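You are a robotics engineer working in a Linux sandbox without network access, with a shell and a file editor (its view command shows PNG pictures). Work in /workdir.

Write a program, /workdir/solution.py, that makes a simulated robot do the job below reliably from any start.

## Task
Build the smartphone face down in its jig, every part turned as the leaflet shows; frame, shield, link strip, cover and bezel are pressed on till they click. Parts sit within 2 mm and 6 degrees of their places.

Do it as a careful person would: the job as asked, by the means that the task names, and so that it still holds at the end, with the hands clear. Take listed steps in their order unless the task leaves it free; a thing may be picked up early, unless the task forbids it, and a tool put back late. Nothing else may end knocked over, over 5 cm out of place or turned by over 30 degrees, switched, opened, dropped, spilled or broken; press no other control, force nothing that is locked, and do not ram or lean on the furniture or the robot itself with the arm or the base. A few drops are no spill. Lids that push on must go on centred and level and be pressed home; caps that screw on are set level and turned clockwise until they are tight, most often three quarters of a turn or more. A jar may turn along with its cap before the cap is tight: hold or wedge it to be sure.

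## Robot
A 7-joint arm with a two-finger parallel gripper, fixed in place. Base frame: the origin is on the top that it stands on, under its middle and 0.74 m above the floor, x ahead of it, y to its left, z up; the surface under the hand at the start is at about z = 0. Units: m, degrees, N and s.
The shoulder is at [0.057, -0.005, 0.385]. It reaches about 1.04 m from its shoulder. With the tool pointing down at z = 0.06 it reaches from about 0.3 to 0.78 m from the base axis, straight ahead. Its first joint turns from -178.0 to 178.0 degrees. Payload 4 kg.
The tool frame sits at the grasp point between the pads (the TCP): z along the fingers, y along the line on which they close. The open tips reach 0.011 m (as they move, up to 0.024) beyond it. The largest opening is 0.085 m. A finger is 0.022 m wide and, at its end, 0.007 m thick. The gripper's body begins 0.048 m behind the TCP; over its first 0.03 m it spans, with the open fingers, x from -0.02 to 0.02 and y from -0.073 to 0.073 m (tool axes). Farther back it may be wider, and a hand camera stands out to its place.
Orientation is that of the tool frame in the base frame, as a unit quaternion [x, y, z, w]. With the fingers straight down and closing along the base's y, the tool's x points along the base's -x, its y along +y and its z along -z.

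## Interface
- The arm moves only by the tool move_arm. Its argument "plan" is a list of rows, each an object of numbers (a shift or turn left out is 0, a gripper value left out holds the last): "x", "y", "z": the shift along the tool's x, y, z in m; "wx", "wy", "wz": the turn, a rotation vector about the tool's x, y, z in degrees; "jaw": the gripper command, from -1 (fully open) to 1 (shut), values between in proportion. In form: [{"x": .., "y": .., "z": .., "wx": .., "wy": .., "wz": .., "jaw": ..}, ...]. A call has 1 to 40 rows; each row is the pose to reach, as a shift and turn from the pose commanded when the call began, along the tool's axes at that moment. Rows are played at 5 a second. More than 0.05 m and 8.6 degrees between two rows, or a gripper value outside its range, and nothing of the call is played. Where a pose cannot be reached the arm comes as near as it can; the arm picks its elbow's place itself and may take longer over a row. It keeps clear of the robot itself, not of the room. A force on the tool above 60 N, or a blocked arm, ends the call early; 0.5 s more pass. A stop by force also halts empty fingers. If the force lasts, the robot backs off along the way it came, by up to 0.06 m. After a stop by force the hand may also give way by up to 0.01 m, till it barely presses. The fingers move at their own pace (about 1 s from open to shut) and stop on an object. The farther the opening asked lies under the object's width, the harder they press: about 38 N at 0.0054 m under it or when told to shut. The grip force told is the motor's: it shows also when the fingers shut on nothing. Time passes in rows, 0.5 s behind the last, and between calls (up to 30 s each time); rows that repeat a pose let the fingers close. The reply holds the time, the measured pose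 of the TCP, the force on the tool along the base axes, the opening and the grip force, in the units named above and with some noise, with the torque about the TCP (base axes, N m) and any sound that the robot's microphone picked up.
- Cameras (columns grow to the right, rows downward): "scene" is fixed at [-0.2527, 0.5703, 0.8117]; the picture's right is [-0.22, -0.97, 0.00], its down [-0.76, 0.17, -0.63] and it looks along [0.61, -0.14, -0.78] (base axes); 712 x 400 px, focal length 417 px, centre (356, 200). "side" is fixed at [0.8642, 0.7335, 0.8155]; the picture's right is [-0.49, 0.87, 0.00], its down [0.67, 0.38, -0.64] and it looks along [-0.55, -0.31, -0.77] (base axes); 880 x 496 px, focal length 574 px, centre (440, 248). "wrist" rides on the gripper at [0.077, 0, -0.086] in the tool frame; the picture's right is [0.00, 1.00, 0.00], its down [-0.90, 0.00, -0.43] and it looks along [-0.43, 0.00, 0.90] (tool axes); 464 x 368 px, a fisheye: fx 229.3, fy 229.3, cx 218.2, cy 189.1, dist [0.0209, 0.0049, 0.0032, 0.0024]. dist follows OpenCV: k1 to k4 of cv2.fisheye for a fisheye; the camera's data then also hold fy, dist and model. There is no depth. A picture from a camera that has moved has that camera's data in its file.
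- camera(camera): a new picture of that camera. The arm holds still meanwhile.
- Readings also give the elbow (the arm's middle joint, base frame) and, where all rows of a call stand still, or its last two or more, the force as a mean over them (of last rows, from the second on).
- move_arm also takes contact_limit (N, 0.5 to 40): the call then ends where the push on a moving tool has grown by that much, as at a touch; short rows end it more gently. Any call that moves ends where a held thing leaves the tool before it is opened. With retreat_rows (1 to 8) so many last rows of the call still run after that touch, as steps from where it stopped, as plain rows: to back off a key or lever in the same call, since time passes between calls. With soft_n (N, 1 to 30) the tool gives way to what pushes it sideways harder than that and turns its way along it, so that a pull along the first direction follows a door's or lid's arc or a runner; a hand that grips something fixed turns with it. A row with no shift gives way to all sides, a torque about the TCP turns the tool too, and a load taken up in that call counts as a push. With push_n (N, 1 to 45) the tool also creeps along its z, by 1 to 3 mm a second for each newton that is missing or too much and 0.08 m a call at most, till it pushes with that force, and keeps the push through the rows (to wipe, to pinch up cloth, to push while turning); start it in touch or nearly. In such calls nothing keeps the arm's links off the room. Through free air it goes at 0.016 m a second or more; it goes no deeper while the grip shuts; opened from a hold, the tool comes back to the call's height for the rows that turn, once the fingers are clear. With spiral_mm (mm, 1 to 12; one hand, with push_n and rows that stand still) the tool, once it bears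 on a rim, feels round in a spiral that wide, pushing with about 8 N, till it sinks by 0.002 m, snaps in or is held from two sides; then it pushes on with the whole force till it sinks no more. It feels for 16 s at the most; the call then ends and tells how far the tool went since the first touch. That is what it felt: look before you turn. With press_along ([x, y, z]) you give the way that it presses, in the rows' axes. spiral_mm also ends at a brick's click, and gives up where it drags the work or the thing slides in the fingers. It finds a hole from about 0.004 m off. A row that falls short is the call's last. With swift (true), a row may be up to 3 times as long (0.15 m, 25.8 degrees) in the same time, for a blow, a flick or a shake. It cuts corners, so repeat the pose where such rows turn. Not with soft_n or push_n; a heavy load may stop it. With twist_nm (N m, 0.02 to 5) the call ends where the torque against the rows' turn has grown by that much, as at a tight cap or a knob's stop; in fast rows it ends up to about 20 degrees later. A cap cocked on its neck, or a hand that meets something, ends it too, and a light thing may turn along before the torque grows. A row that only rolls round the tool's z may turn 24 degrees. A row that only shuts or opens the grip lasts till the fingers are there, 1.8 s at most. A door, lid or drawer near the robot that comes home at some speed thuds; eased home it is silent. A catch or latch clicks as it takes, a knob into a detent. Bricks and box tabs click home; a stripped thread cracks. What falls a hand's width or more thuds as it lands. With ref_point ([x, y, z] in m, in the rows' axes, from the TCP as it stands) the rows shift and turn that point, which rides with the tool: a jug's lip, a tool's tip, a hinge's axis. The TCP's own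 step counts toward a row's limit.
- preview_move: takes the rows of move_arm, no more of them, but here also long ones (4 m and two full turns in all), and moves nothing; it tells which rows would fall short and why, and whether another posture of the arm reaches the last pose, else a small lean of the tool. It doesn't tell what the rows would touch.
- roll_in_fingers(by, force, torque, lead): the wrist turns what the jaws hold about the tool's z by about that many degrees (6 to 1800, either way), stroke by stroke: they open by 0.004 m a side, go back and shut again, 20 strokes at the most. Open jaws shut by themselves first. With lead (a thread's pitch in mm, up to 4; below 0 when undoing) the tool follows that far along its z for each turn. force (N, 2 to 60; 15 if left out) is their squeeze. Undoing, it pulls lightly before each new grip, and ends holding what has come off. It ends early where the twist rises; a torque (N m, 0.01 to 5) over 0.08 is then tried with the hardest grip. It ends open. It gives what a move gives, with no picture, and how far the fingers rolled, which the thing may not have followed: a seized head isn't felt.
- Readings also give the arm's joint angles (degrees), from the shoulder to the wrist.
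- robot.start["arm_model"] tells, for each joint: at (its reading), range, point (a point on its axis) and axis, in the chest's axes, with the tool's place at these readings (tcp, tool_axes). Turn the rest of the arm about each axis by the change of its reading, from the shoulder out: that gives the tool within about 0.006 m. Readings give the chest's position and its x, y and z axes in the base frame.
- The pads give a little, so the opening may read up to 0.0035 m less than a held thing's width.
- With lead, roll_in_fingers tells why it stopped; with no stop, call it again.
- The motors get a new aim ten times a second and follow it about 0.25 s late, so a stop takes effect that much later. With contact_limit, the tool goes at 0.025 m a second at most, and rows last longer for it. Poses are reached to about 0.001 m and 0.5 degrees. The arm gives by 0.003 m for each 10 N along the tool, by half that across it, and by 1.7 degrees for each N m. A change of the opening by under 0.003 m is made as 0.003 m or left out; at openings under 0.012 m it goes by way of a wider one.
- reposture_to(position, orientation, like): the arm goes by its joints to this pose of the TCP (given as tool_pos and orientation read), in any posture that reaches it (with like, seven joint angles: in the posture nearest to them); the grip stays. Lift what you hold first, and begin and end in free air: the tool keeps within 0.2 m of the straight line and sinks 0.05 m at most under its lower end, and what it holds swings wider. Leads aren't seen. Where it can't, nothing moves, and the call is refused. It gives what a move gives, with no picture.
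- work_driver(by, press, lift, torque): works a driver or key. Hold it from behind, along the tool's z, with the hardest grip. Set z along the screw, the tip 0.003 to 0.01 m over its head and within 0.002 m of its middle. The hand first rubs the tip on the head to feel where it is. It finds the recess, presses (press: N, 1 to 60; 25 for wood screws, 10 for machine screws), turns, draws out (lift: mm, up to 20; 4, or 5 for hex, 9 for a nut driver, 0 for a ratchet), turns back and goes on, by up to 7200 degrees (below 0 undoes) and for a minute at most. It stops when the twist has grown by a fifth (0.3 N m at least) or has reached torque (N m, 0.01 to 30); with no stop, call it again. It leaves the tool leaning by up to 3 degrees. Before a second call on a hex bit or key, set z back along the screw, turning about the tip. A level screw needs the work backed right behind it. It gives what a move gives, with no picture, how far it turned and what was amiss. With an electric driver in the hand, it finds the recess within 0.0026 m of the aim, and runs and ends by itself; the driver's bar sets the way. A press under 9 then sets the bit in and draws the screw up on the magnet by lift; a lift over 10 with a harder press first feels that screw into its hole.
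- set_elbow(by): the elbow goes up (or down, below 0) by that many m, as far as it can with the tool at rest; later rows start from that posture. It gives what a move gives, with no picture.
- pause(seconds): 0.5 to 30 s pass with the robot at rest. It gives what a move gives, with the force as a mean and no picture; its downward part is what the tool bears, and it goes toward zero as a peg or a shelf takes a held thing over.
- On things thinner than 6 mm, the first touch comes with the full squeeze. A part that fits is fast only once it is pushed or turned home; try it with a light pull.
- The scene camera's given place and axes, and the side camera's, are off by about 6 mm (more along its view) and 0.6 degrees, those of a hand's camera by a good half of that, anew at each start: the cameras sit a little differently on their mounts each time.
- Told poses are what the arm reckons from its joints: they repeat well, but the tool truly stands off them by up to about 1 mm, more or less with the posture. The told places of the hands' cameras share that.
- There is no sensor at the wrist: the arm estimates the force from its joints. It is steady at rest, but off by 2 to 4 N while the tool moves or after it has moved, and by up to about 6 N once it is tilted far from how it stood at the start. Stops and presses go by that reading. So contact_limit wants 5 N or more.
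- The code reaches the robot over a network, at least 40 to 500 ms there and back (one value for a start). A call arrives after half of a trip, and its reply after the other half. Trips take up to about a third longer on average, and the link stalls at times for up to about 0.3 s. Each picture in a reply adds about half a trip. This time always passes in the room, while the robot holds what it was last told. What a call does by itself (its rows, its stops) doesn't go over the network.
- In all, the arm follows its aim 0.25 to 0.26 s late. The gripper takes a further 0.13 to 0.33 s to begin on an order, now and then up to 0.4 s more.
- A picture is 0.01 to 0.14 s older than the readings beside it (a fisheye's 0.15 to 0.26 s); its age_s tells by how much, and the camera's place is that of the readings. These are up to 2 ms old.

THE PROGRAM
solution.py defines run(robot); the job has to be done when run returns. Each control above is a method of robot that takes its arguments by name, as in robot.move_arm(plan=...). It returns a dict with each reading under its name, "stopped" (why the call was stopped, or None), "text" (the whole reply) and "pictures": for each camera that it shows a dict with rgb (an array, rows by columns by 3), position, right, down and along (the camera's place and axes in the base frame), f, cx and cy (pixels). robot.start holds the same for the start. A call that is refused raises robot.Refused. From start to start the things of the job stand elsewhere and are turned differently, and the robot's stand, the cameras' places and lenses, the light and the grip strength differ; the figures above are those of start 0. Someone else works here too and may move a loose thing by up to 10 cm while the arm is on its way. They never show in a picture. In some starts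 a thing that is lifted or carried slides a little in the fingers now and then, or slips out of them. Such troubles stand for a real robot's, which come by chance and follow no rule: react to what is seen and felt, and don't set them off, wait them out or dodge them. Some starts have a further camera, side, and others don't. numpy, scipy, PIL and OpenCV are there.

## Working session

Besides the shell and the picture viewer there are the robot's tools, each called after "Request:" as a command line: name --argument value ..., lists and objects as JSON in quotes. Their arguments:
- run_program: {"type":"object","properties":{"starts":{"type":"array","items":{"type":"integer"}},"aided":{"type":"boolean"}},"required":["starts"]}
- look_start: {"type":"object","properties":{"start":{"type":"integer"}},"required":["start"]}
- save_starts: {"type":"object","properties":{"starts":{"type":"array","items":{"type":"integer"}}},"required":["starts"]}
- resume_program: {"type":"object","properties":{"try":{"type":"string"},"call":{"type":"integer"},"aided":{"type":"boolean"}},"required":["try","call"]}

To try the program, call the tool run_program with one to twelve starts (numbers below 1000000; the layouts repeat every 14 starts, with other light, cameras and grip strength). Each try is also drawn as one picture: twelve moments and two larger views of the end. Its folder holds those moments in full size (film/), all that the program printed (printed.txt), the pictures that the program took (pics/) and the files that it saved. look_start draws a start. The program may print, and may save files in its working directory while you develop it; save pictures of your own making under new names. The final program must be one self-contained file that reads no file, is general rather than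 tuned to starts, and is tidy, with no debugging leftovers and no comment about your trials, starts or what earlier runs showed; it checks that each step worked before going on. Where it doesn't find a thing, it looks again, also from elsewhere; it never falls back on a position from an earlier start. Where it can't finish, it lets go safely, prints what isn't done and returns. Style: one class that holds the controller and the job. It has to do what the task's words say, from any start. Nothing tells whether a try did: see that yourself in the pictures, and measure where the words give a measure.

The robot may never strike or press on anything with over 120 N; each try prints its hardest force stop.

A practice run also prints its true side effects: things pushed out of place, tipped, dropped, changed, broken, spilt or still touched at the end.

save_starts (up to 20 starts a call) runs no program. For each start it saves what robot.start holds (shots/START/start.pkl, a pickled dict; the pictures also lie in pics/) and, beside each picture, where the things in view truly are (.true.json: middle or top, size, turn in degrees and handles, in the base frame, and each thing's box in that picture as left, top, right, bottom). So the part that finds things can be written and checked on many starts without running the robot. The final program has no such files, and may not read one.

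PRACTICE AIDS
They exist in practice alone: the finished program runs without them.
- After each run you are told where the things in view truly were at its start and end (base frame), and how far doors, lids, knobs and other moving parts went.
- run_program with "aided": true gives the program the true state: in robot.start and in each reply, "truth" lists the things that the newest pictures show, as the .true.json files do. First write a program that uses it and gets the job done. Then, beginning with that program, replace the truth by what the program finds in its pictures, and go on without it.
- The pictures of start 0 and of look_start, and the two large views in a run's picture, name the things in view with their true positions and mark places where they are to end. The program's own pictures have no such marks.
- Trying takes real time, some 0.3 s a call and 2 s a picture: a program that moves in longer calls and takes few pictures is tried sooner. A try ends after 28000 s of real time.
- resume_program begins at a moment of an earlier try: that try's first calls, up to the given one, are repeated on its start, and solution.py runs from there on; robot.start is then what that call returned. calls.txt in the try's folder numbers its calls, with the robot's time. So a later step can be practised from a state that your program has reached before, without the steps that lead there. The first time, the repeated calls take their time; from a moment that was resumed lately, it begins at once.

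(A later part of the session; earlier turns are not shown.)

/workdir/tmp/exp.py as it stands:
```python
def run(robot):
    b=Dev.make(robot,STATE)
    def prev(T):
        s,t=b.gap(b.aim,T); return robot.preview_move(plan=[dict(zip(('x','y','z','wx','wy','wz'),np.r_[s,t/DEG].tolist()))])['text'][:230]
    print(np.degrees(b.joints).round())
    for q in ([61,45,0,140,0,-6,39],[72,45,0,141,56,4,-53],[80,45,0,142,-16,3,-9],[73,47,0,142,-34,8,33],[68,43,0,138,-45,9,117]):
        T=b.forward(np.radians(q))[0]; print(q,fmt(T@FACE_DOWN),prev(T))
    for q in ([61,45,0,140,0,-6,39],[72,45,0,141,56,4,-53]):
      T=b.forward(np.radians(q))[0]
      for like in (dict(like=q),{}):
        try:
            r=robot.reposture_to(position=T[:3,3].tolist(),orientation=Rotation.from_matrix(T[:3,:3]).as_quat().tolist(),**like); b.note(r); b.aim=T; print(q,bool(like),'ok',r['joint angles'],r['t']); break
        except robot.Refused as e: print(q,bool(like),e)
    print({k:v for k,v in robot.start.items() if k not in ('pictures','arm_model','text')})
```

```bash
cd /workdir; ls; wc -l src/*; cat mk.py; cat ed.py; cat seq.sh
```

```text
ba.py
bench.py
body.py
cal0.npy
cal0.py
cal1.npy
cal1.py
crop.py
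dev.py
e_g.py
e_g1.py
e_g2.py
e_g3.py
e_gold.py
e_id.py
e_job.py
e_r.py
e_survey.py
e_true.py
e_x1.py
e_x2.py
e_x3.py
e_x4.py
e_x5.py
ed.py
gs.py
lg.sh
lib0.py
lib1.py
ls.sh
lt.sh
meas.py
mk.py
mkck.py
mkvar.py
ms.py
off.py
off2.py
p1.py
p35.py
p36.py
p37.py
p38.py
p39.py
p40.py
p41.py
p42.py
p43.py
p44.py
p45.py
p46.py
p47.py
p48.py
p49.py
p50.py
p51.py
p52.py
p53.py
p54.py
p55.py
p56.py
p57.py
p58.py
pics
runs
seq.sh
sh.py
shots
solution.py
src
start0
t1.py
t10.py
t11.py
t12.py
t13.py
t14.py
t15.py
t16.py
t17.py
t18.py
t19.py
t2.py
t20.py
t21.py
t22.py
t23.py
t24.py
t25.py
t26.py
t27.py
t28.py
t29.py
t3.py
t30.py
t31.py
t32.py
t33.py
t34.py
t35.py
t36.py
t4.py
t5.py
t6.py
t7.py
t8.py
t9.py
tmp
truth.py
viz.py
   113 src/00_head.py
    42 src/10_init.py
   361 src/20_vision.py
   229 src/30_arm.py
   470 src/40_find.py
   200 src/50_plan.py
   407 src/60_job.py
     4 src/90_run.py
  1826 total
"""mk.py [exp.py [checkpoint.pkl]] : builds solution.py"""
import sys,glob,base64,zlib
s=''.join(open(f).read() for f in sorted(glob.glob('src/*.py')))
if len(sys.argv)>1:
    state=repr(base64.b64encode(zlib.compress(open(sys.argv[2],'rb').read())).decode()) if len(sys.argv)>2 else 'None'
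    s+=open('dev.py').read()+f'\nSTATE={state}\n'+open(sys.argv[1]).read()
else:
    s=''.join(l for l in s.splitlines(True) if not l.strip().startswith('self.log('))
open('solution.py','w').write(s)
compile(s,'solution.py','exec')
def sub(f,a,b):
    f='src/'+f; s=open(f).read(); assert s.count(a)==1,(f,a,s.count(a)); open(f,'w').write(s.replace(a,b))
def between(f,a,b,new):
    f='src/'+f; s=open(f).read(); i=s.index(a); j=s.index(b,i) if b else len(s); open(f,'w').write(s[:i]+new+s[j:])
for d in runs/$1_start*; do echo -n "${d##*start}: "; grep -E "=====|MEND|SLIDE|PUSH|TROUBLE|pressed strip|set down" $d/log.txt | sed -E 's/^\[([0-9]+) t[0-9.]+\] //; s/===== ([a-z]{3})[a-z ]* cpu.*/|\1/; s/MEND.*/M/; s/SLIDE.*/s/; s/PUSH.*/p/; s/TROUBLE None/./; s/TROUBLE.*/T/; s/pressed strip.*/P/; s/set down.*/d/' | tr '\n' ' '; echo; done
```

```bash
cd /workdir; cat src/00_head.py src/10_init.py src/30_arm.py
```

```text
"""Builds the smartphone in its jig, in the order and the turn that the leaflet shows."""
import contextlib
import functools
import itertools

import cv2
import numpy as np
from scipy.spatial.transform import Rotation

MM = 1e-3
DEG = np.pi / 180

# Typical look of each surface, and how far its hue may stray.
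COLOURS = {
    'table': ((130, 157, 138), .06), 'tray': ((86, 108, 148), .11), 'dark': ((60, 61, 61), .09),
    'grey': ((175, 177, 178), .06), 'white': ((225, 222, 212), .06), 'red': ((190, 75, 63), .2),
    'orange': ((215, 145, 85), .15), 'yellow': ((222, 192, 62), .18), 'gold': ((215, 185, 85), .2),
    'copper': ((200, 120, 65), .19), 'teal': ((68, 142, 128), .13), 'green': ((60, 108, 74), .14),
    'blue': ((50, 80, 128), .15), 'slate': ((85, 85, 85), .07), 'navy': ((32, 35, 46), .1),
    'lens': ((60, 61, 61), .11),
}
# The surfaces that a plain face of some colour may be mistaken for.
LOOKALIKES = {'copper': ('orange', 'red'), 'gold': ('yellow',), 'dark': ('dark', 'slate'), 'grey': ('grey',)}

# The stands that are moulded into the small tray, by the part that each is made for: (x, y, width, length) in mm.
STANDS = {
    'battery': (-95, 48, 43, 46), 'main board': (-5, 62, 43, 21), 'shield': (68, 62, 15, 16),
    'bezel': (-80, -14, 25, 12), 'loudspeaker': (-10, 0, 12, 12), 'charging board': (44, 0, 16, 12),
    'link strip': (108, -28, 8, 60), 'earpiece': (-108, -62, 17, 12), 'gold camera': (-58, -62, 10, 12),
    'silver camera': (-10, -62, 12, 12), 'motor': (40, -62, 10, 12),
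}

# Each thing is a stack of plates: (x, y, width, length, bottom, top, colour), in mm from the middle of
# its underside, with y toward the top end of the phone. A length of 0 makes the plate a disc.
MODELS = {
    'jig': [(0, 0, 100, 166, 0, 13.3, 'slate'), (0, 0, 48, 112, 13.3, 20, 'red')]
    + [(a * 32.4, b * 57, 3.6, 20, 13.3, 26, 'white') for a in (-1, 1) for b in (-1, 1)]
    + [(a * 24.2, b * 65.3, 13, 3.4, 13.3, 26, 'white') for a in (-1, 1) for b in (-1, 1)],
    'display': [(0, 0, 60, 126, 0, 3, 'dark'), (0, 0, 55.3, 121.3, 3, 3, 'grey'), (0, 2.8, 46.5, 54.8, 3, 3, 'orange'),
                (0, -46.9, 22.2, 20.3, 3, 3, 'orange'), (0, -45, 9, 7.2, 3, 3, 'dark'), (0, 54.2, 5.8, 0, 3, 3, 'dark')],
    'frame': [(0, 0, 60, 126, 0, 2.5, 'grey')]
    + [(a * 17.7, -14.35, 8.8, 46.2, 2.5, 2.5, 'yellow') for a in (-1, 1)]
    + [(a * 27.55, 0, 1.6, 123.4, 2.5, 5, 'dark') for a in (-1, 1)]
    + [(0, y, 53.5, 1.6, 2.5, 5, 'dark') for y in (-60.9, -43.3, 14.6, 43.7, 60.9)]
    + [(x, y, 1.6, 16, 2.5, 5, 'dark') for x, y in ((-10.35, -52.1), (12.4, -52.1), (-4.45, 52.3), (10.6, 52.3))],
    'motor': [(0, 0, 12.7, 14.8, 0, 5.8, 'grey'), (0, 0, 8.8, 0, 5.8, 5.8, 'red')],
    'charging board': [(0, 0, 20.1, 14.8, 0, 3, 'blue'), (-1.1, -4, 8.7, 6.8, 3, 4.7, 'grey'),
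                       (0, 4.2, 10.1, 4, 3, 4.5, 'dark'), (0, 4.2, 8, 1.4, 4.5, 4.5, 'gold')],
    'loudspeaker': [(0, 0, 14.8, 14.8, 0, 5.7, 'dark'), (0, 0, 10.7, 11.3, 5.7, 5.7, 'grey'),
                    (0, 0, 7.6, 8.3, 5.7, 5.7, 'dark')],
    'silver camera': [(0, 0, 14.7, 14.6, 0, 5.2, 'grey'), (0, 0, 10.8, 0, 5.2, 7, 'dark')],
    'gold camera': [(0, 0, 12.6, 14.6, 0, 4.6, 'gold'), (0, 0, 8.1, 0, 4.6, 6.4, 'lens')],
    'earpiece': [(0, 0, 20.8, 14.7, 0, 5.6, 'white'), (0, 0, 14.4, 4.6, 5.6, 5.6, 'dark')],
    'main board': [(0, 0, 52.3, 26.2, 0, 3.5, 'green'), (-15.6, 0, 15.6, 16.6, 3.5, 5.6, 'dark'),
                   (3, 4.5, 8, 9.2, 3.5, 4.2, 'dark'), (17, -3, 13.8, 13.8, 3.5, 4.4, 'grey'),
                   (1, -8.5, 10.1, 4, 3.5, 4.5, 'dark'), (1, -8.5, 8, 1.4, 4.5, 4.5, 'gold')],
    'battery': [(0, 0, 52.1, 54.7, 0, 5, 'dark'), (0, 23, 51.8, 8.7, 5, 5, 'yellow')],
    'shield': [(0, 0, 18.5, 19.5, 0, 2.8, 'copper')],
    'link strip': [(0, 0, 10, 62.6, 0, 1.5, 'orange')] + [(0, b * 34.1, 11.8, 5.8, 0, 2.4, 'grey') for b in (-1, 1)],
    'cover': [(0, 0, 60, 126, 0, 9, 'teal'), (10.6, 52.3, 27, 11, 9, 11, 'dark')],
    'bezel': [(0, 0, 30.1, 14.1, 0, 4.2, 'dark')] + [(a * 7.5, 0, 8, 0, 4.2, 4.2, 'navy') for a in (-1, 1)],
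    'small tray': [(0, 0, 300, 210, 0, 4, 'tray')] + [(*stand, 4, 11, 'tray') for stand in STANDS.values()]
    + [(a * 147.5, 0, 5, 210, 0, 11, 'tray') for a in (-1, 1)] + [(0, b * 102.5, 300, 5, 0, 11, 'tray') for b in (-1, 1)],
    'large tray': [(0, 0, 300, 190, 0, 4, 'tray'), (0, 0, 50, 116, 4, 11, 'tray'), (92, 0, 50, 116, 4, 11, 'tray')]
    + [(a * 147.5, 0, 5, 190, 0, 11, 'tray') for a in (-1, 1)] + [(0, b * 92.5, 300, 5, 0, 11, 'tray') for b in (-1, 1)],
}

# The steps: each part, what it is set on, and where on that (mm). All parts are turned as the jig is.
# The link strip only clicks with free room beneath it, so the main board waits on the battery till it has.
STEPS = (
    ('display', 'jig', (0, 0, 20)),
    ('frame', 'display', (0, 0, 3)),
    ('motor', 'frame', (20, -52.1, 2.5)),
    ('charging board', 'frame', (1, -52.1, 2.5)),
    ('loudspeaker', 'frame', (-18.95, -52.1, 2.5)),
    ('silver camera', 'frame', (19.05, 52.3, 2.5)),
    ('gold camera', 'frame', (3.05, 52.3, 2.5)),
    ('earpiece', 'frame', (-16, 52.3, 2.5)),
    ('battery', 'frame', (0, -14.3, 2.5)),
    ('main board', 'battery', (0, 12, 5)),
    ('shield', 'main board', (-15.6, 0, 4.7)),
    ('link strip', 'main board', (1, -42.8, 4.8)),
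    ('main board', 'frame', (0, 29.15, 2.5)),
    ('cover', 'frame', (0, 0, 2.5)),
    ('bezel', 'cover', (10.6, 52.3, 9.4)),
)
TRAYS = ('small tray', 'large tray')
PARTS = tuple(dict.fromkeys(step[0] for step in STEPS))
# In how many turns a thing looks the same.
SYMMETRY = {'loudspeaker': 4, 'silver camera': 4, 'motor': 2, 'gold camera': 2, 'earpiece': 2, 'shield': 2,
            'link strip': 2, 'bezel': 2, 'small tray': 2, 'large tray': 2}
# How high a part's sides are, where that is more than its lowest plate (mm).
FLANKS = {'charging board': 4.6, 'link strip': 1.5}
CLICKING = ('frame', 'shield', 'link strip', 'cover', 'bezel')
# The ways in which a small part may come to lie, as turns from upright: on its face, or on one of its edges.
TUMBLES = ((0, 180, 0), (90, 0, 0), (-90, 0, 0), (0, 90, 0), (0, -90, 0))

FACE_DOWN = np.diag([-1.0, 1.0, -1.0, 1.0])
CAMERA = np.array([.077, 0, -.086])
PAD = np.array([0, 0, .02])
CRUISE = .048  # the height that clears all things on the bench
PLAY = .008  # how much wider than a part the fingers open to take it
RELEASE = .004  # and to let go of it
SQUEEZE = .0035  # how much narrower they are told to be while they hold it
PUSH_OPENING = .03  # the opening at which one finger of a leaning hand stands out enough to push
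BLUNT = .0023  # the end of a finger that has no pad
PITCH_BITE = (0, 10, 20, 60), (0, .8, .6, -1.1)  # what a pitch of the hand (degrees) adds to a shallow grip's worth (mm)
HOVER = .0015  # how far above its seat a part rests before it clicks
SMALL = .035  # the length up to which a part can turn over as it falls
AWKWARD = 6  # the cost from which a grip is worth preparing for
LEAFLET = np.array([.21, .1485, .002])
CORNERS = np.array(list(itertools.product((-1, 1), repeat=3)))
EDGES = np.array([point for point in itertools.product(range(-3, 4), repeat=3) if sorted(map(abs, point))[1] == 3]) / 3


class Trouble(Exception):
    """A step went wrong in a way that a new attempt may mend."""


class OutOfReach(Trouble):
    """The arm cannot get to a pose."""


class Stuck(Exception):
    """The job cannot go on."""


class PhoneBuilder:
    """The controller of the arm and the job that it does."""

    def __init__(self, robot):
        self.robot = robot
        self.attitudes = {name: self.build_attitudes(name) for name in MODELS}
        self.models = {name: attitudes[0] for name, attitudes in self.attitudes.items()}
        self.poses = {}
        self.seats = {name: (base, place) for name, base, place in reversed(STEPS)}
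        self.fitted, self.astray = set(), set()
        self.failed_holds = {name: [] for name in PARTS}
        self.shoved, self.overview = [], []
        self.table = 0.0
        self.snaps = 0
        self.cameras = [name for name in robot.start['pictures'] if name != 'wrist']
        self.held = self.held_width = self.grip = self.leaflet = None
        self.mount = np.eye(4)
        self.balance = np.ones(3, np.float32)
        chain, chest = robot.start['arm_model'], np.array(robot.start['chest position'])
        axes = np.array(chain['axis'])
        self.chain = list(zip(np.array(chain['point']) + chest, axes / np.linalg.norm(axes, axis=1)[:, None],
                              np.radians(chain['at'])))
        self.limits = np.radians(chain['range'])
        self.chain_end = self.pose(chain['tcp'] + chest, Rotation.from_matrix(np.transpose(chain['tool_axes'])).as_rotvec())
        self.shoulder = np.append(self.chain[0][0][:2], chest[2])
        self.note(robot.start)
        self.aim = self.tool


    # ------------------------------------------------------------------ the arm's reach

    def forward(self, joints):
        """The tool's pose at these joint angles, and a point and the axis of each joint."""
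        pose, points, axes = np.eye(4), [], []
        for (point, axis, zero), angle in zip(self.chain, joints):
            points.append(self.apply(pose, point))
            axes.append(pose[:3, :3] @ axis)
            step = self.pose(turn=axis * (angle - zero))
            step[:3, 3] = point - step[:3, :3] @ point
            pose = pose @ step
        return pose @ self.chain_end, np.array(points), np.array(axes)

    def wrist_of(self, tool):
        """Where the wrist's middle is, seen from the shoulder."""
        return tool[..., :3, 3] - .3095 * tool[..., :3, 2] - self.shoulder

    def postures(self, tool):
        """Joint angles with the elbow up that reach a pose clear of their stops and of the leaflet, best first."""
        wrist = self.wrist_of(tool)
        if not .247 < np.linalg.norm(wrist) < .729:
            return
        bearing, free = np.arctan2(wrist[1], wrist[0]), [0, 1, 3, 4, 5, 6]
        for swivel in np.array([0, -.3, .3, -.6, -.9]) * (1 if bearing > 0 else -1):
            joints = np.array([bearing, .6, swivel, 1.6, 0, .9, self.yaw_of(tool @ FACE_DOWN) - bearing + np.pi])
            for _ in range(40):
                pose, points, axes = self.forward(joints)
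                error = np.r_[tool[:3, 3] - pose[:3, 3], .3 * cv2.Rodrigues(tool[:3, :3] @ pose[:3, :3].T)[0].ravel()]
                if np.linalg.norm(error) < 1e-4:
                    joints = (joints + np.pi) % (2 * np.pi) - np.pi
                    inside = (joints > self.limits[:, 0] + 3 * DEG) & (joints < self.limits[:, 1] - 3 * DEG)
                    if inside.all() and self.leaflet_gap(joints) > .025:
                        yield joints
                    break
                jacobian = np.c_[np.cross(axes, pose[:3, 3] - points), .3 * axes].T[:, free]
                step = jacobian.T @ np.linalg.solve(jacobian @ jacobian.T + 1e-5 * np.eye(6), error)
                joints[free] += step * min(1, .4 / abs(step).max())
                joints[3] = max(joints[3], .05)

    def reaches(self, tool):
        """Whether the arm can take up a pose. Near the base, the robot is asked whether it would meet itself."""
        if next(self.postures(tool), None) is None:
            return False
        if np.linalg.norm(tool[:2, 3]) > .42:
            return True
        try:
            verdict = self.robot.preview_move(plan=self.rows_to([tool]))['text']
        except self.robot.Refused:
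            return False
        return 'every row is in reach' in verdict or 'another posture' in verdict

    def leaflet_gap(self, joints):
        """How far the forearm, the hand and its camera stay from the leaflet."""
        if self.leaflet is None:
            return 1.0
        tool, points, _ = self.forward(joints)
        wrist = self.wrist_of(tool) + self.shoulder
        balls = np.r_[np.linspace(points[3], wrist, 5), np.linspace(wrist, self.apply(tool, np.array([0, 0, -.02])), 6),
                      [self.apply(tool, CAMERA)]]
        beyond = abs(self.apply(np.linalg.inv(self.leaflet), balls)) - LEAFLET
        return (np.linalg.norm(np.maximum(beyond, 0), axis=1) - np.r_[[.05] * 5, [.06] * 6, .03]).min()

    def hand_points(self, width):
        """Points on the edges of the hand and of its camera, along the tool's axes."""
        _, middles, halves = self.hand_boxes(None, width)
        return np.r_[(middles[:, None] + halves[:, None] * EDGES).reshape(-1, 3), CAMERA + .022 * EDGES]

    def corners_of(self, name):
        return (CORNERS + (0, 0, 1)) * self.models[name]['size'] / 2

    def load_points(self, tool):
        """Points on the edges of the hand, and the corners of what it holds."""
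        points = self.hand_points(self.width)
        if self.held:
            points = np.r_[points, self.apply(self.grip, self.corners_of(self.held))]
        return self.apply(tool, points)

    def lowest(self, tool):
        return self.load_points(tool)[:, 2].min() - self.table

    def lifted(self, tool):
        """The pose, raised as far as it takes to pass over all that lies on the table."""
        return self.shifted(tool, (0, 0, max(0, CRUISE - self.lowest(tool))))

    # ------------------------------------------------------------------ moving

    def note(self, reply):
        self.tool = self.pose(reply['tool_pos'], Rotation.from_quat(reply['orientation']).as_rotvec())
        self.joints = np.radians(reply['joint angles'])
        self.width, self.force = reply['width'], np.array(reply.get('mean force', reply['force']))
        self.reply = reply
        if self.held:
            self.place(self.held, self.tool @ self.grip)

    def command(self, control, **arguments):
        """Uses one of the robot's controls and keeps the readings that come back."""
        try:
            self.note(getattr(self.robot, control)(**arguments))
        except self.robot.Refused as refusal:
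            raise OutOfReach(f'{control} was refused: {refusal}') from None
        self.snaps += self.reply['text'].count('snap')
        if self.reply['stopped']:
            self.aim = self.tool
        if self.held and (self.reply['gripper_force'] < 1.5 or self.width < self.held_width - 1.5 * MM):
            name, self.held = self.held, None
            self.let_lie(name)
            self.astray.add(name)
            raise Trouble(f'the {name} slipped out of the fingers')

    def rows_to(self, poses):
        return [dict(zip(('x', 'y', 'z', 'wx', 'wy', 'wz'), np.r_[shift, turn / DEG].tolist()))
                for shift, turn in (self.gap(self.aim, pose) for pose in poses)]

    def follow(self, poses, **options):
        """Moves the tool through poses, one for each row, and keeps track of the pose that the arm is aiming at."""
        self.command('move_arm', plan=self.rows_to(poses), **options)
        if not self.reply['stopped']:
            self.aim = poses[-1]
            if np.linalg.norm(self.gap(self.tool, self.aim)[0]) > .008 + .0006 * np.linalg.norm(self.force):
                self.aim = self.tool

    def glide(self, target, step=.025, rest=0, **options):
        """Moves the tool in a straight line, by a step for each row, and lets it rest there for some rows."""
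        shift, turn = self.gap(self.aim, target)
        count = min(40 - rest, int(max(np.linalg.norm(shift) / step, np.linalg.norm(turn) / (7 * DEG))) + 1)
        shares = np.minimum(np.arange(1, count + rest + 1) / count, 1)
        self.follow([self.aim @ self.pose(shift * share, turn * share) for share in shares], **options)

    def settle(self, target, tolerance=.3 * MM, tries=3):
        """Corrects the aim till the readings agree with the target."""
        for _ in range(tries):
            shift, turn = self.gap(self.tool, target)
            if np.linalg.norm(shift) < tolerance and np.linalg.norm(turn) < .4 * DEG:
                return
            self.glide(self.aim @ self.pose(.8 * shift, .8 * turn), rest=3)

    def swing(self, target, splits=3):
        """Goes to a pose by the joints, in several hops where one would sag or graze the leaflet."""
        for goal in itertools.islice(self.postures(target), 3):
            path = np.linspace(self.joints, goal, 9)[1:-1]
            points = np.vstack([self.load_points(self.forward(joints)[0]) for joints in path])
            sags = points[:, 2].min() < self.table + .032 or self.headroom(points, self.held).min() < .005
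            grazes = min(self.leaflet_gap(joints) for joints in path) < .015
            if splits and (sags or grazes):
                middle = self.lifted(self.forward(path[3])[0])
                if grazes:
                    middle = self.shifted(middle, .08 * self.leaflet[:3, 2])
                for spread in (0, .2, .4):
                    stop = self.shifted(middle, spread * middle[:3, 3] * (1, 1, 0))
                    if self.reaches(stop):
                        self.swing(stop, splits - 1)
                        return self.swing(target, splits - 1)
            try:
                self.command('reposture_to', position=target[:3, 3].tolist(), like=np.degrees(goal).tolist(),
                             orientation=Rotation.from_matrix(target[:3, :3]).as_quat().tolist())
            except OutOfReach:
                continue
            if self.reply['stopped'] or np.linalg.norm(self.gap(self.tool, target)[0]) > 5 * MM:
                self.aim = self.tool
                raise Trouble(f'the arm did not arrive: {self.reply["stopped"]}')
            self.aim = target
            return
        raise OutOfReach('the arm finds no way there')

    def rise(self):
        """Goes straight up to cruising height."""
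        if self.lowest(self.tool) < CRUISE - 3 * MM:
            self.glide(self.lifted(self.aim), step=.01)

    def climb(self, height):
        """Goes well up, with the elbow on top, from where the arm can turn every way."""
        self.glide(self.shifted(self.aim, (0, 0, max(0, height - self.lowest(self.aim)))))
        if abs(self.joints[2]) > 35 * DEG:
            self.command('set_elbow', by=.3)

    def travel(self, target):
        """Goes to cruising height over a pose, by a higher way where there is no low one."""
        self.rise()
        goal = self.lifted(target)
        try:
            self.swing(goal)
        except OutOfReach:
            self.climb(.16)
            self.swing(self.shifted(goal, (0, 0, .11)))
            self.glide(goal)
            if np.linalg.norm(self.gap(self.tool, goal)[0]) > 5 * MM:
                raise

    def open_to(self, width):
        self.command('move_arm', plan=[{'jaw': float(np.clip(1 - width / .0425, -1, 1))}])

    # ------------------------------------------------------------------ looking

    def picture(self):
        """A picture from the hand camera, taken once the arm has come to rest."""
        self.command('pause', seconds=.5)
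        picture = self.robot.camera(camera='wrist')['pictures']['wrist']
        return self.view_of(picture, self.hand_boxes(self.tool, self.width))

    def outward(self, point):
        """The axis to turn about so that fingers over a point lean away from the arm's base."""
        way = (point - self.shoulder)[:2]
        return np.array([way[1], -way[0], 0]) / np.linalg.norm(way)

    def spin_of(self, tool):
        """Roughly the last joint's angle at a pose."""
        wrist = self.wrist_of(tool)
        return (self.yaw_of(tool @ FACE_DOWN) - np.arctan2(wrist[1], wrist[0])) % (2 * np.pi) - np.pi

    def look_at(self, point, distance, side=0, spin=None, slant=17):
        """Takes a picture of a point from some degrees to one side, with the last joint near an angle.
        The line of sight slants toward the fingers by some degrees, which brings the point toward the picture's middle.
        """
        spin = self.joints[6] if spin is None else spin
        sight = CAMERA + distance * Rotation.from_euler('yx', (-slant, side), degrees=True).apply((0, 0, 1))
        options = []
        for yaw, lean in itertools.product(range(0, 360, 10), (0, 12, 24, 36, 48, -12, -24)):
            tool = self.pose(turn=self.outward(point) * lean * DEG) @ self.pose(turn=(0, 0, yaw * DEG)) @ FACE_DOWN
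            tool = self.lifted(self.shifted(tool, point - self.apply(tool, sight)))
            eye = self.apply(tool, CAMERA) - point
            flatness = max(0, np.arccos(eye[2] / np.linalg.norm(eye)) - 28 * DEG)
            options.append((abs(lean) * DEG + 1.5 * flatness + .2 * abs(self.spin_of(tool) - spin), tool))
        tools = (tool for _, tool in sorted(options, key=lambda option: option[0]) if self.reaches(tool))
        for tool in itertools.islice(tools, 0, 40, 3):
            with contextlib.suppress(OutOfReach):
                self.travel(tool)
                return dict(self.picture(), middle=point)
        raise OutOfReach('no place to look from')
```

```bash
cd /workdir; cat src/50_plan.py
```

```text
    # ------------------------------------------------------------------ choosing a grip

    @functools.lru_cache(maxsize=64)
    def finger_points(self, width, play, inset=-.3 * MM, half=.0117):
        """Points on the finger tips all the way from holding a width to being play wider, and on the rest of the hand."""
        across = np.arange(-inset, 8 * MM + play / 2, 1.2 * MM)
        reach = self.tip_reach(width + 2 * np.clip(across - 7 * MM, 0, play / 2))
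        tips = [(x, side * (width / 2 + y), z) for x in np.linspace(-half, half, 17) for side in (-1, 1)
                for y, z in zip(across, reach)]
        flanks = [(x, y, z - rise) for x, y, z in tips if abs(x) == half for rise in (.003, .007, .012, .018, .026)]
        return np.r_[tips, flanks, self.hand_points(width + play)]

    def hold_pose(self, width, turn, offset=0.0, pitch=0.0, roll=0.0):
        """The tool's pose on a part, with the lowest corner of its finger tips level with the part's underside."""
        pose = self.pose(turn=(0, 0, turn)) @ self.pose((offset, 0, 0)) @ FACE_DOWN @ self.pose(turn=(roll, 0, 0))
        contact = (.011 * np.clip(pitch / .35, -1, 1), 0, BLUNT - self.tip_reach(width))
        pose = pose @ self.pose(turn=(0, pitch, 0)) @ self.pose(contact)
        corners = np.array([(x, y, self.tip_reach(width)) for x in (-.011, .011) for y in (-width / 2, width / 2)])
        return self.shifted(pose, (0, 0, -self.apply(pose, corners)[:, 2].min()))

    @functools.lru_cache(maxsize=None)
    def ways_to_hold(self, width, length):
        """The ways to put the fingers round a plate, plainest first, as arrays:
        the cost, the width held, the pitch, the roll, the pose for taking and the pose once the pads have squared it.
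        """
        ways = []
        for quarter, share, pitch, roll in itertools.product(
                range(4), np.linspace(-1, 1, 9), range(-50, 61, 10), (0, -3, 3, -6, 6, -10, 10, -15, 15)):
            across, along = (width, length) if quarter % 2 else (length, width)
            if across < .061:
                span = max(min(.4 * along, along / 2 - 2.5 * MM), 6 * MM * (abs(pitch) < 20))
                holds = [self.hold_pose(across, quarter * np.pi / 2, share * span, pitch * DEG, lean * DEG)
                         for lean in (roll, 0)]
                cost = share ** 2 * (1 + 10 * span) + max(pitch / 15, -pitch / 12) + abs(roll) / 3
                ways.append((cost, across, pitch * DEG, roll * DEG, *holds))
        return [np.array(column) for column in zip(*sorted(ways, key=lambda way: way[0]))]

    def plan_grip(self, name, pose, seat=None, ask=True):
        """The best way to take a part that lies at a pose and to set it on a seat, if one is given; or None."""
        flank, least = self.models[name]['flank'], 1.1 if self.is_small(name) else 1.6
        ways = self.ways_to_hold(*self.models[name]['shape'][0, 2:4])
        ends = np.array([pose @ ways[4]] + ([] if seat is None else [seat @ ways[5]]))
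        stretches = np.linalg.norm(self.wrist_of(ends), axis=-1)
        usable = ((stretches > .247) & (stretches < .729) & (ends[..., 2, 2] < -.45) & (abs(ends[..., 2, 1]) < .6)).all(0)
        costs = ways[0] + 60 * np.maximum(0, stretches - .7).sum(0)
        best, failed = dict(cost=np.inf), self.failed_holds[name]
        for index in sorted(np.flatnonzero(usable), key=lambda index: costs[index]):
            cost, (width, pitch, roll, taking, setting) = costs[index], (column[index] for column in ways[1:])
            if cost >= best['cost']:
                break
            top = flank - BLUNT * np.cos(pitch) - width * abs(np.sin(roll))
            lift = -self.headroom(self.apply(pose @ taking, self.finger_points(width, PLAY)), name).min() / pose[2, 2]
            lift, drop = max(lift, top - min(3 * MM + 2 * MM * abs(pitch), flank + .4 * MM)), 0
            if seat is not None and lift < top + .5 * MM:
                needed = -self.headroom(self.apply(seat @ setting, self.finger_points(width, RELEASE, .5 * MM)), name).min()
                if seat[2, 2] > .9:
                    wanted = min(needed + .3 * MM, max(top - 2 * MM, needed - MM), top - (least + .3 * len(failed)) * MM)
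                    lift = max(lift, wanted, needed - 2.5 * MM)
                drop = max(0, needed - lift * seat[2, 2])
            bite = top - lift
            hold = self.shifted(taking, (0, 0, lift))
            firmness = bite / MM + np.interp(abs(pitch) / DEG, *PITCH_BITE)
            cost += 4 * (1 + len(failed)) * max(0, 1.2 - firmness) + max(0, 2 - bite / MM) + drop / MM
            cost += sum(2.5 for earlier in failed if abs(earlier - hold)[:3, :3].max() < .1)
            if bite < -.5 * MM or drop > 2.6 * MM or cost >= best['cost']:
                continue
            tools = [pose @ hold] + ([] if seat is None else [seat @ self.shifted(setting, (0, 0, lift))])
            tools += [self.lifted(tool) for tool in tools]
            postures = (next(self.postures(tool), None) for tool in tools)
            joints = list(itertools.takewhile(lambda posture: posture is not None, postures))
            if len(joints) == len(tools):
                cost += sum(abs(posture[2]) / 2 + max(0, abs(posture[6]) - 2.8) / 2
                            + (posture[3] > 125 * DEG and abs(posture[4]) > 70 * DEG) for posture in joints)
                cost += .1 * (abs(joints[0][6] - self.joints[6]) + abs(joints[1][6] - joints[0][6]))
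                if cost < best['cost'] and (not ask or all(self.reaches(tool) for tool in tools)):
                    best = dict(cost=cost, hold=hold, width=width, bite=bite)
        return best if 'hold' in best else None

    def free_spots(self, name, room=0.0):
        """Poses on the trays' stands where a part would lie firmly with some room round it, nearest first."""
        stands = [self.poses['large tray'] @ self.pose((x, 0, .011)) for x in (0, .046, .092)]
        stands += [self.stand_of(other) for other in STANDS]
        feet = CORNERS * np.append(self.models[name]['size'][:2] * ((.3, .48) if name == 'cover' else .3) + room, 0)
        spots = [stand @ self.pose(turn=(0, 0, turn)) for stand in stands for turn in np.arange(4) * np.pi / 2]
        return sorted((spot for spot in spots if abs(self.headroom(self.apply(spot, feet), name)).max() < .5 * MM
                       and self.headroom(self.underside(name, spot, 3 * MM + room), name).min() > -.5 * MM),
                      key=lambda spot: self.apart(spot, self.poses[name]))

    def plan_move(self, name, spots):
        """The best grip for moving a part to one of some spots, each given with a cost of its own; or None."""
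        plans = [(self.plan_grip(name, self.poses[name], spot, ask=False), spot, extra) for spot, extra in spots]
        best = dict(cost=np.inf)
        for cost, spot, extra in sorted(((plan['cost'] + extra, spot, extra) for plan, spot, extra in plans if plan),
                                        key=lambda option: option[0]):
            plan = cost < best['cost'] and self.plan_grip(name, self.poses[name], spot)
            if plan and plan['cost'] + extra < best['cost']:
                best = dict(plan, spot=spot, cost=plan['cost'] + extra)
        return best if 'spot' in best else None

    def plan_detour(self, name):
        """The best grip for moving a part to a free spot, from which it can go on to its seat; or None."""
        upright, spots = self.upright(name), []
        for spot in self.free_spots(name, 0 if upright else .011)[:12]:
            onward = self.plan_grip(name, spot, self.seat_of(name) if upright else None, ask=False)
            if onward and (upright or self.apart(spot, self.poses[name]) > .02):
                spots.append((spot, onward['cost'] + 1))
        return self.plan_move(name, spots)

    def plan_righting(self, name):
        """The best grip for turning a part from its face onto an edge, or from an edge upright, on a free spot; or None.
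        A part that is too thin to stand is let go a little higher up, and leaning so far that it topples upright.
        """
        up, thin = self.models[name]['frame'][:3, 2], self.models[name]['size'][2] < 3.5 * MM
        turns = np.radians(TUMBLES[1:]) * (1.25 if thin else 1) if up[2] < -.5 else [np.cross(up, (0, 0, 60 * DEG))]
        spots = []
        for spot, turn in itertools.product(self.free_spots(name, .011)[:12], turns):
            corners = self.apply(self.pose(turn=turn), self.corners_of(name))
            spot = spot @ self.pose(-np.append(corners.mean(0)[:2], corners[:, 2].min() - .014 * thin), turn)
            spots.append((spot, 2 * self.apart(spot, self.poses[name])))
        return self.plan_move(name, spots)

    # ------------------------------------------------------------------ choosing a push

    def awkwardness(self, name, pose):
        """How hard a part would be to pick up at a pose. Where it can't be, the less the arm falls short the better."""
        plan = self.plan_grip(name, pose, ask=False)
        holds = self.ways_to_hold(*self.models[name]['shape'][0, 2:4])[5]
        stretch = np.linalg.norm(self.wrist_of(pose @ holds), axis=1).min()
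        cramped = 40 * max(0, .3 - np.linalg.norm((pose[:3, 3] - self.shoulder)[:2]))
        return cramped + (plan['cost'] if plan else 30 + 300 * max(0, stretch - .68))

    def push_poses(self, name, yaw, contact, way):
        """The tool's poses before and after it pushes a point on the side of a part with that yaw along a way,
        with the lower of its two fingers as it leans outward; or None.
        """
        direction, top = way / np.linalg.norm(way), contact[2] + self.models[name]['flank']
        fingers = self.finger_points(PUSH_OPENING, 0)
        for lean, turn in itertools.product((24, 32, 40), (-np.pi / 2, np.pi / 2)):
            tool = self.pose(turn=self.outward(contact) * lean * DEG) @ self.pose(turn=(0, 0, yaw + turn)) @ FACE_DOWN
            points = self.apply(tool, fingers)
            tool = self.shifted(tool, np.append(contact[:2], top - .007) - points[points[:, 2].argmin()])
            points = self.apply(tool, fingers)
            ahead = ((points[points[:, 2] < top] - contact) @ direction).max()
            path = [self.shifted(tool, share * way - (ahead + 3 * MM * (1 - share)) * direction) for share in (0, .5, 1)]
            lift = max(0, 1.5 * MM - min(self.headroom(self.apply(stop, fingers), name).min() for stop in path))
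            path = [self.shifted(stop, (0, 0, lift)) for stop in path[::2]]
            if lift < 4 * MM and all(self.reaches(stop) for stop in path + [self.lifted(path[0])]):
                return path
        return None

    def shoves(self, name, pose):
        """The ways to move a part on from a pose without lifting it: (effort, the likely pose after it, the action).
        A finger that pulls a tall part toward the arm leans on its edge, and so drags it more than it turns it.
        """
        width, length, height = self.models[name]['size']
        inward = np.cross((0, 0, -1), self.outward(pose[:3, 3]))
        turns = (0, -25, 25) if length < SMALL else (0,)
        for share, bearing, turn in itertools.product((.1, .25, .5), range(0, 360, 60), turns):
            shift = share * max(.025, (width + length) / 2) * self.pose(turn=(0, 0, bearing * DEG))[:3, :3] @ inward
            goal = self.pose(pose[:3, 3] + shift, (0, 0, turn * DEG)) @ self.pose(-pose[:3, 3]) @ pose
            yield 1 + share + abs(turn) / 60, goal, functools.partial(self.slide, name, goal)
        for side, end, distance in itertools.product((-1, 1), (-1, 1), (.01, .02, .031)) if length > .1 else ():
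            way = -side * distance * self.level(pose)[:3, 0]
            contact = self.apply(pose, np.array([side * width / 2, .4 * end * length, 0]))
            path = self.push_poses(name, self.yaw_of(pose), contact, way)
            turning = .2 if way @ inward > 0 and height > .006 else 1
            pivot = np.array([0, -.55 * end * length, 0])
            goal = pose @ self.pose(pivot, (0, 0, turning * side * end * distance / (.95 * length))) @ self.pose(-pivot)
            goal = self.shifted(goal, (1 - turning) * way)
            if path:
                yield 1, goal, functools.partial(self.push, name, goal, *path)

    def overlap(self, name, pose):
        """The share of a part's underside that would be within other things at a pose."""
        return (self.headroom(self.underside(name, pose, -MM), name) < -1.5 * MM).mean()

    def disparity(self, name, first, second):
        """How far the corners of a part move between two poses."""
        return abs(self.apply(first - second, self.corners_of(name))).max()

    def plan_shove(self, name):
        """The first of up to four shoves that leave a part easiest to pick up: (its awkwardness, the action); or None."""
        overlap, series, ends = self.overlap(name, self.poses[name]), [(0, 0, self.poses[name], None)], []
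        tried, breadth = [goal for other, goal in self.shoved if other == name], 2 if self.is_small(name) else 5
        for _ in range(4):
            options = []
            for _, spent, pose, first in series:
                for effort, goal, action in self.shoves(name, pose):
                    if all(self.overlap(name, stop) <= overlap for stop in ((pose + goal) / 2, goal)):
                        effort += spent + sum(4 for earlier in tried if self.disparity(name, earlier, goal) < .004)
                        options.append((self.awkwardness(name, goal) + effort, effort, goal, first or action))
            series = []
            for option in sorted(options, key=lambda option: option[0]):
                if len(series) < breadth and all(self.disparity(name, option[2], kept[2]) > .008 for kept in series):
                    series.append(option)
            ends += [(total, action) for total, _, _, action in series[:1]]
            if not series or series[0][0] - series[0][1] < AWKWARD:
                break
        return min(ends, key=lambda end: end[0], default=None)
```

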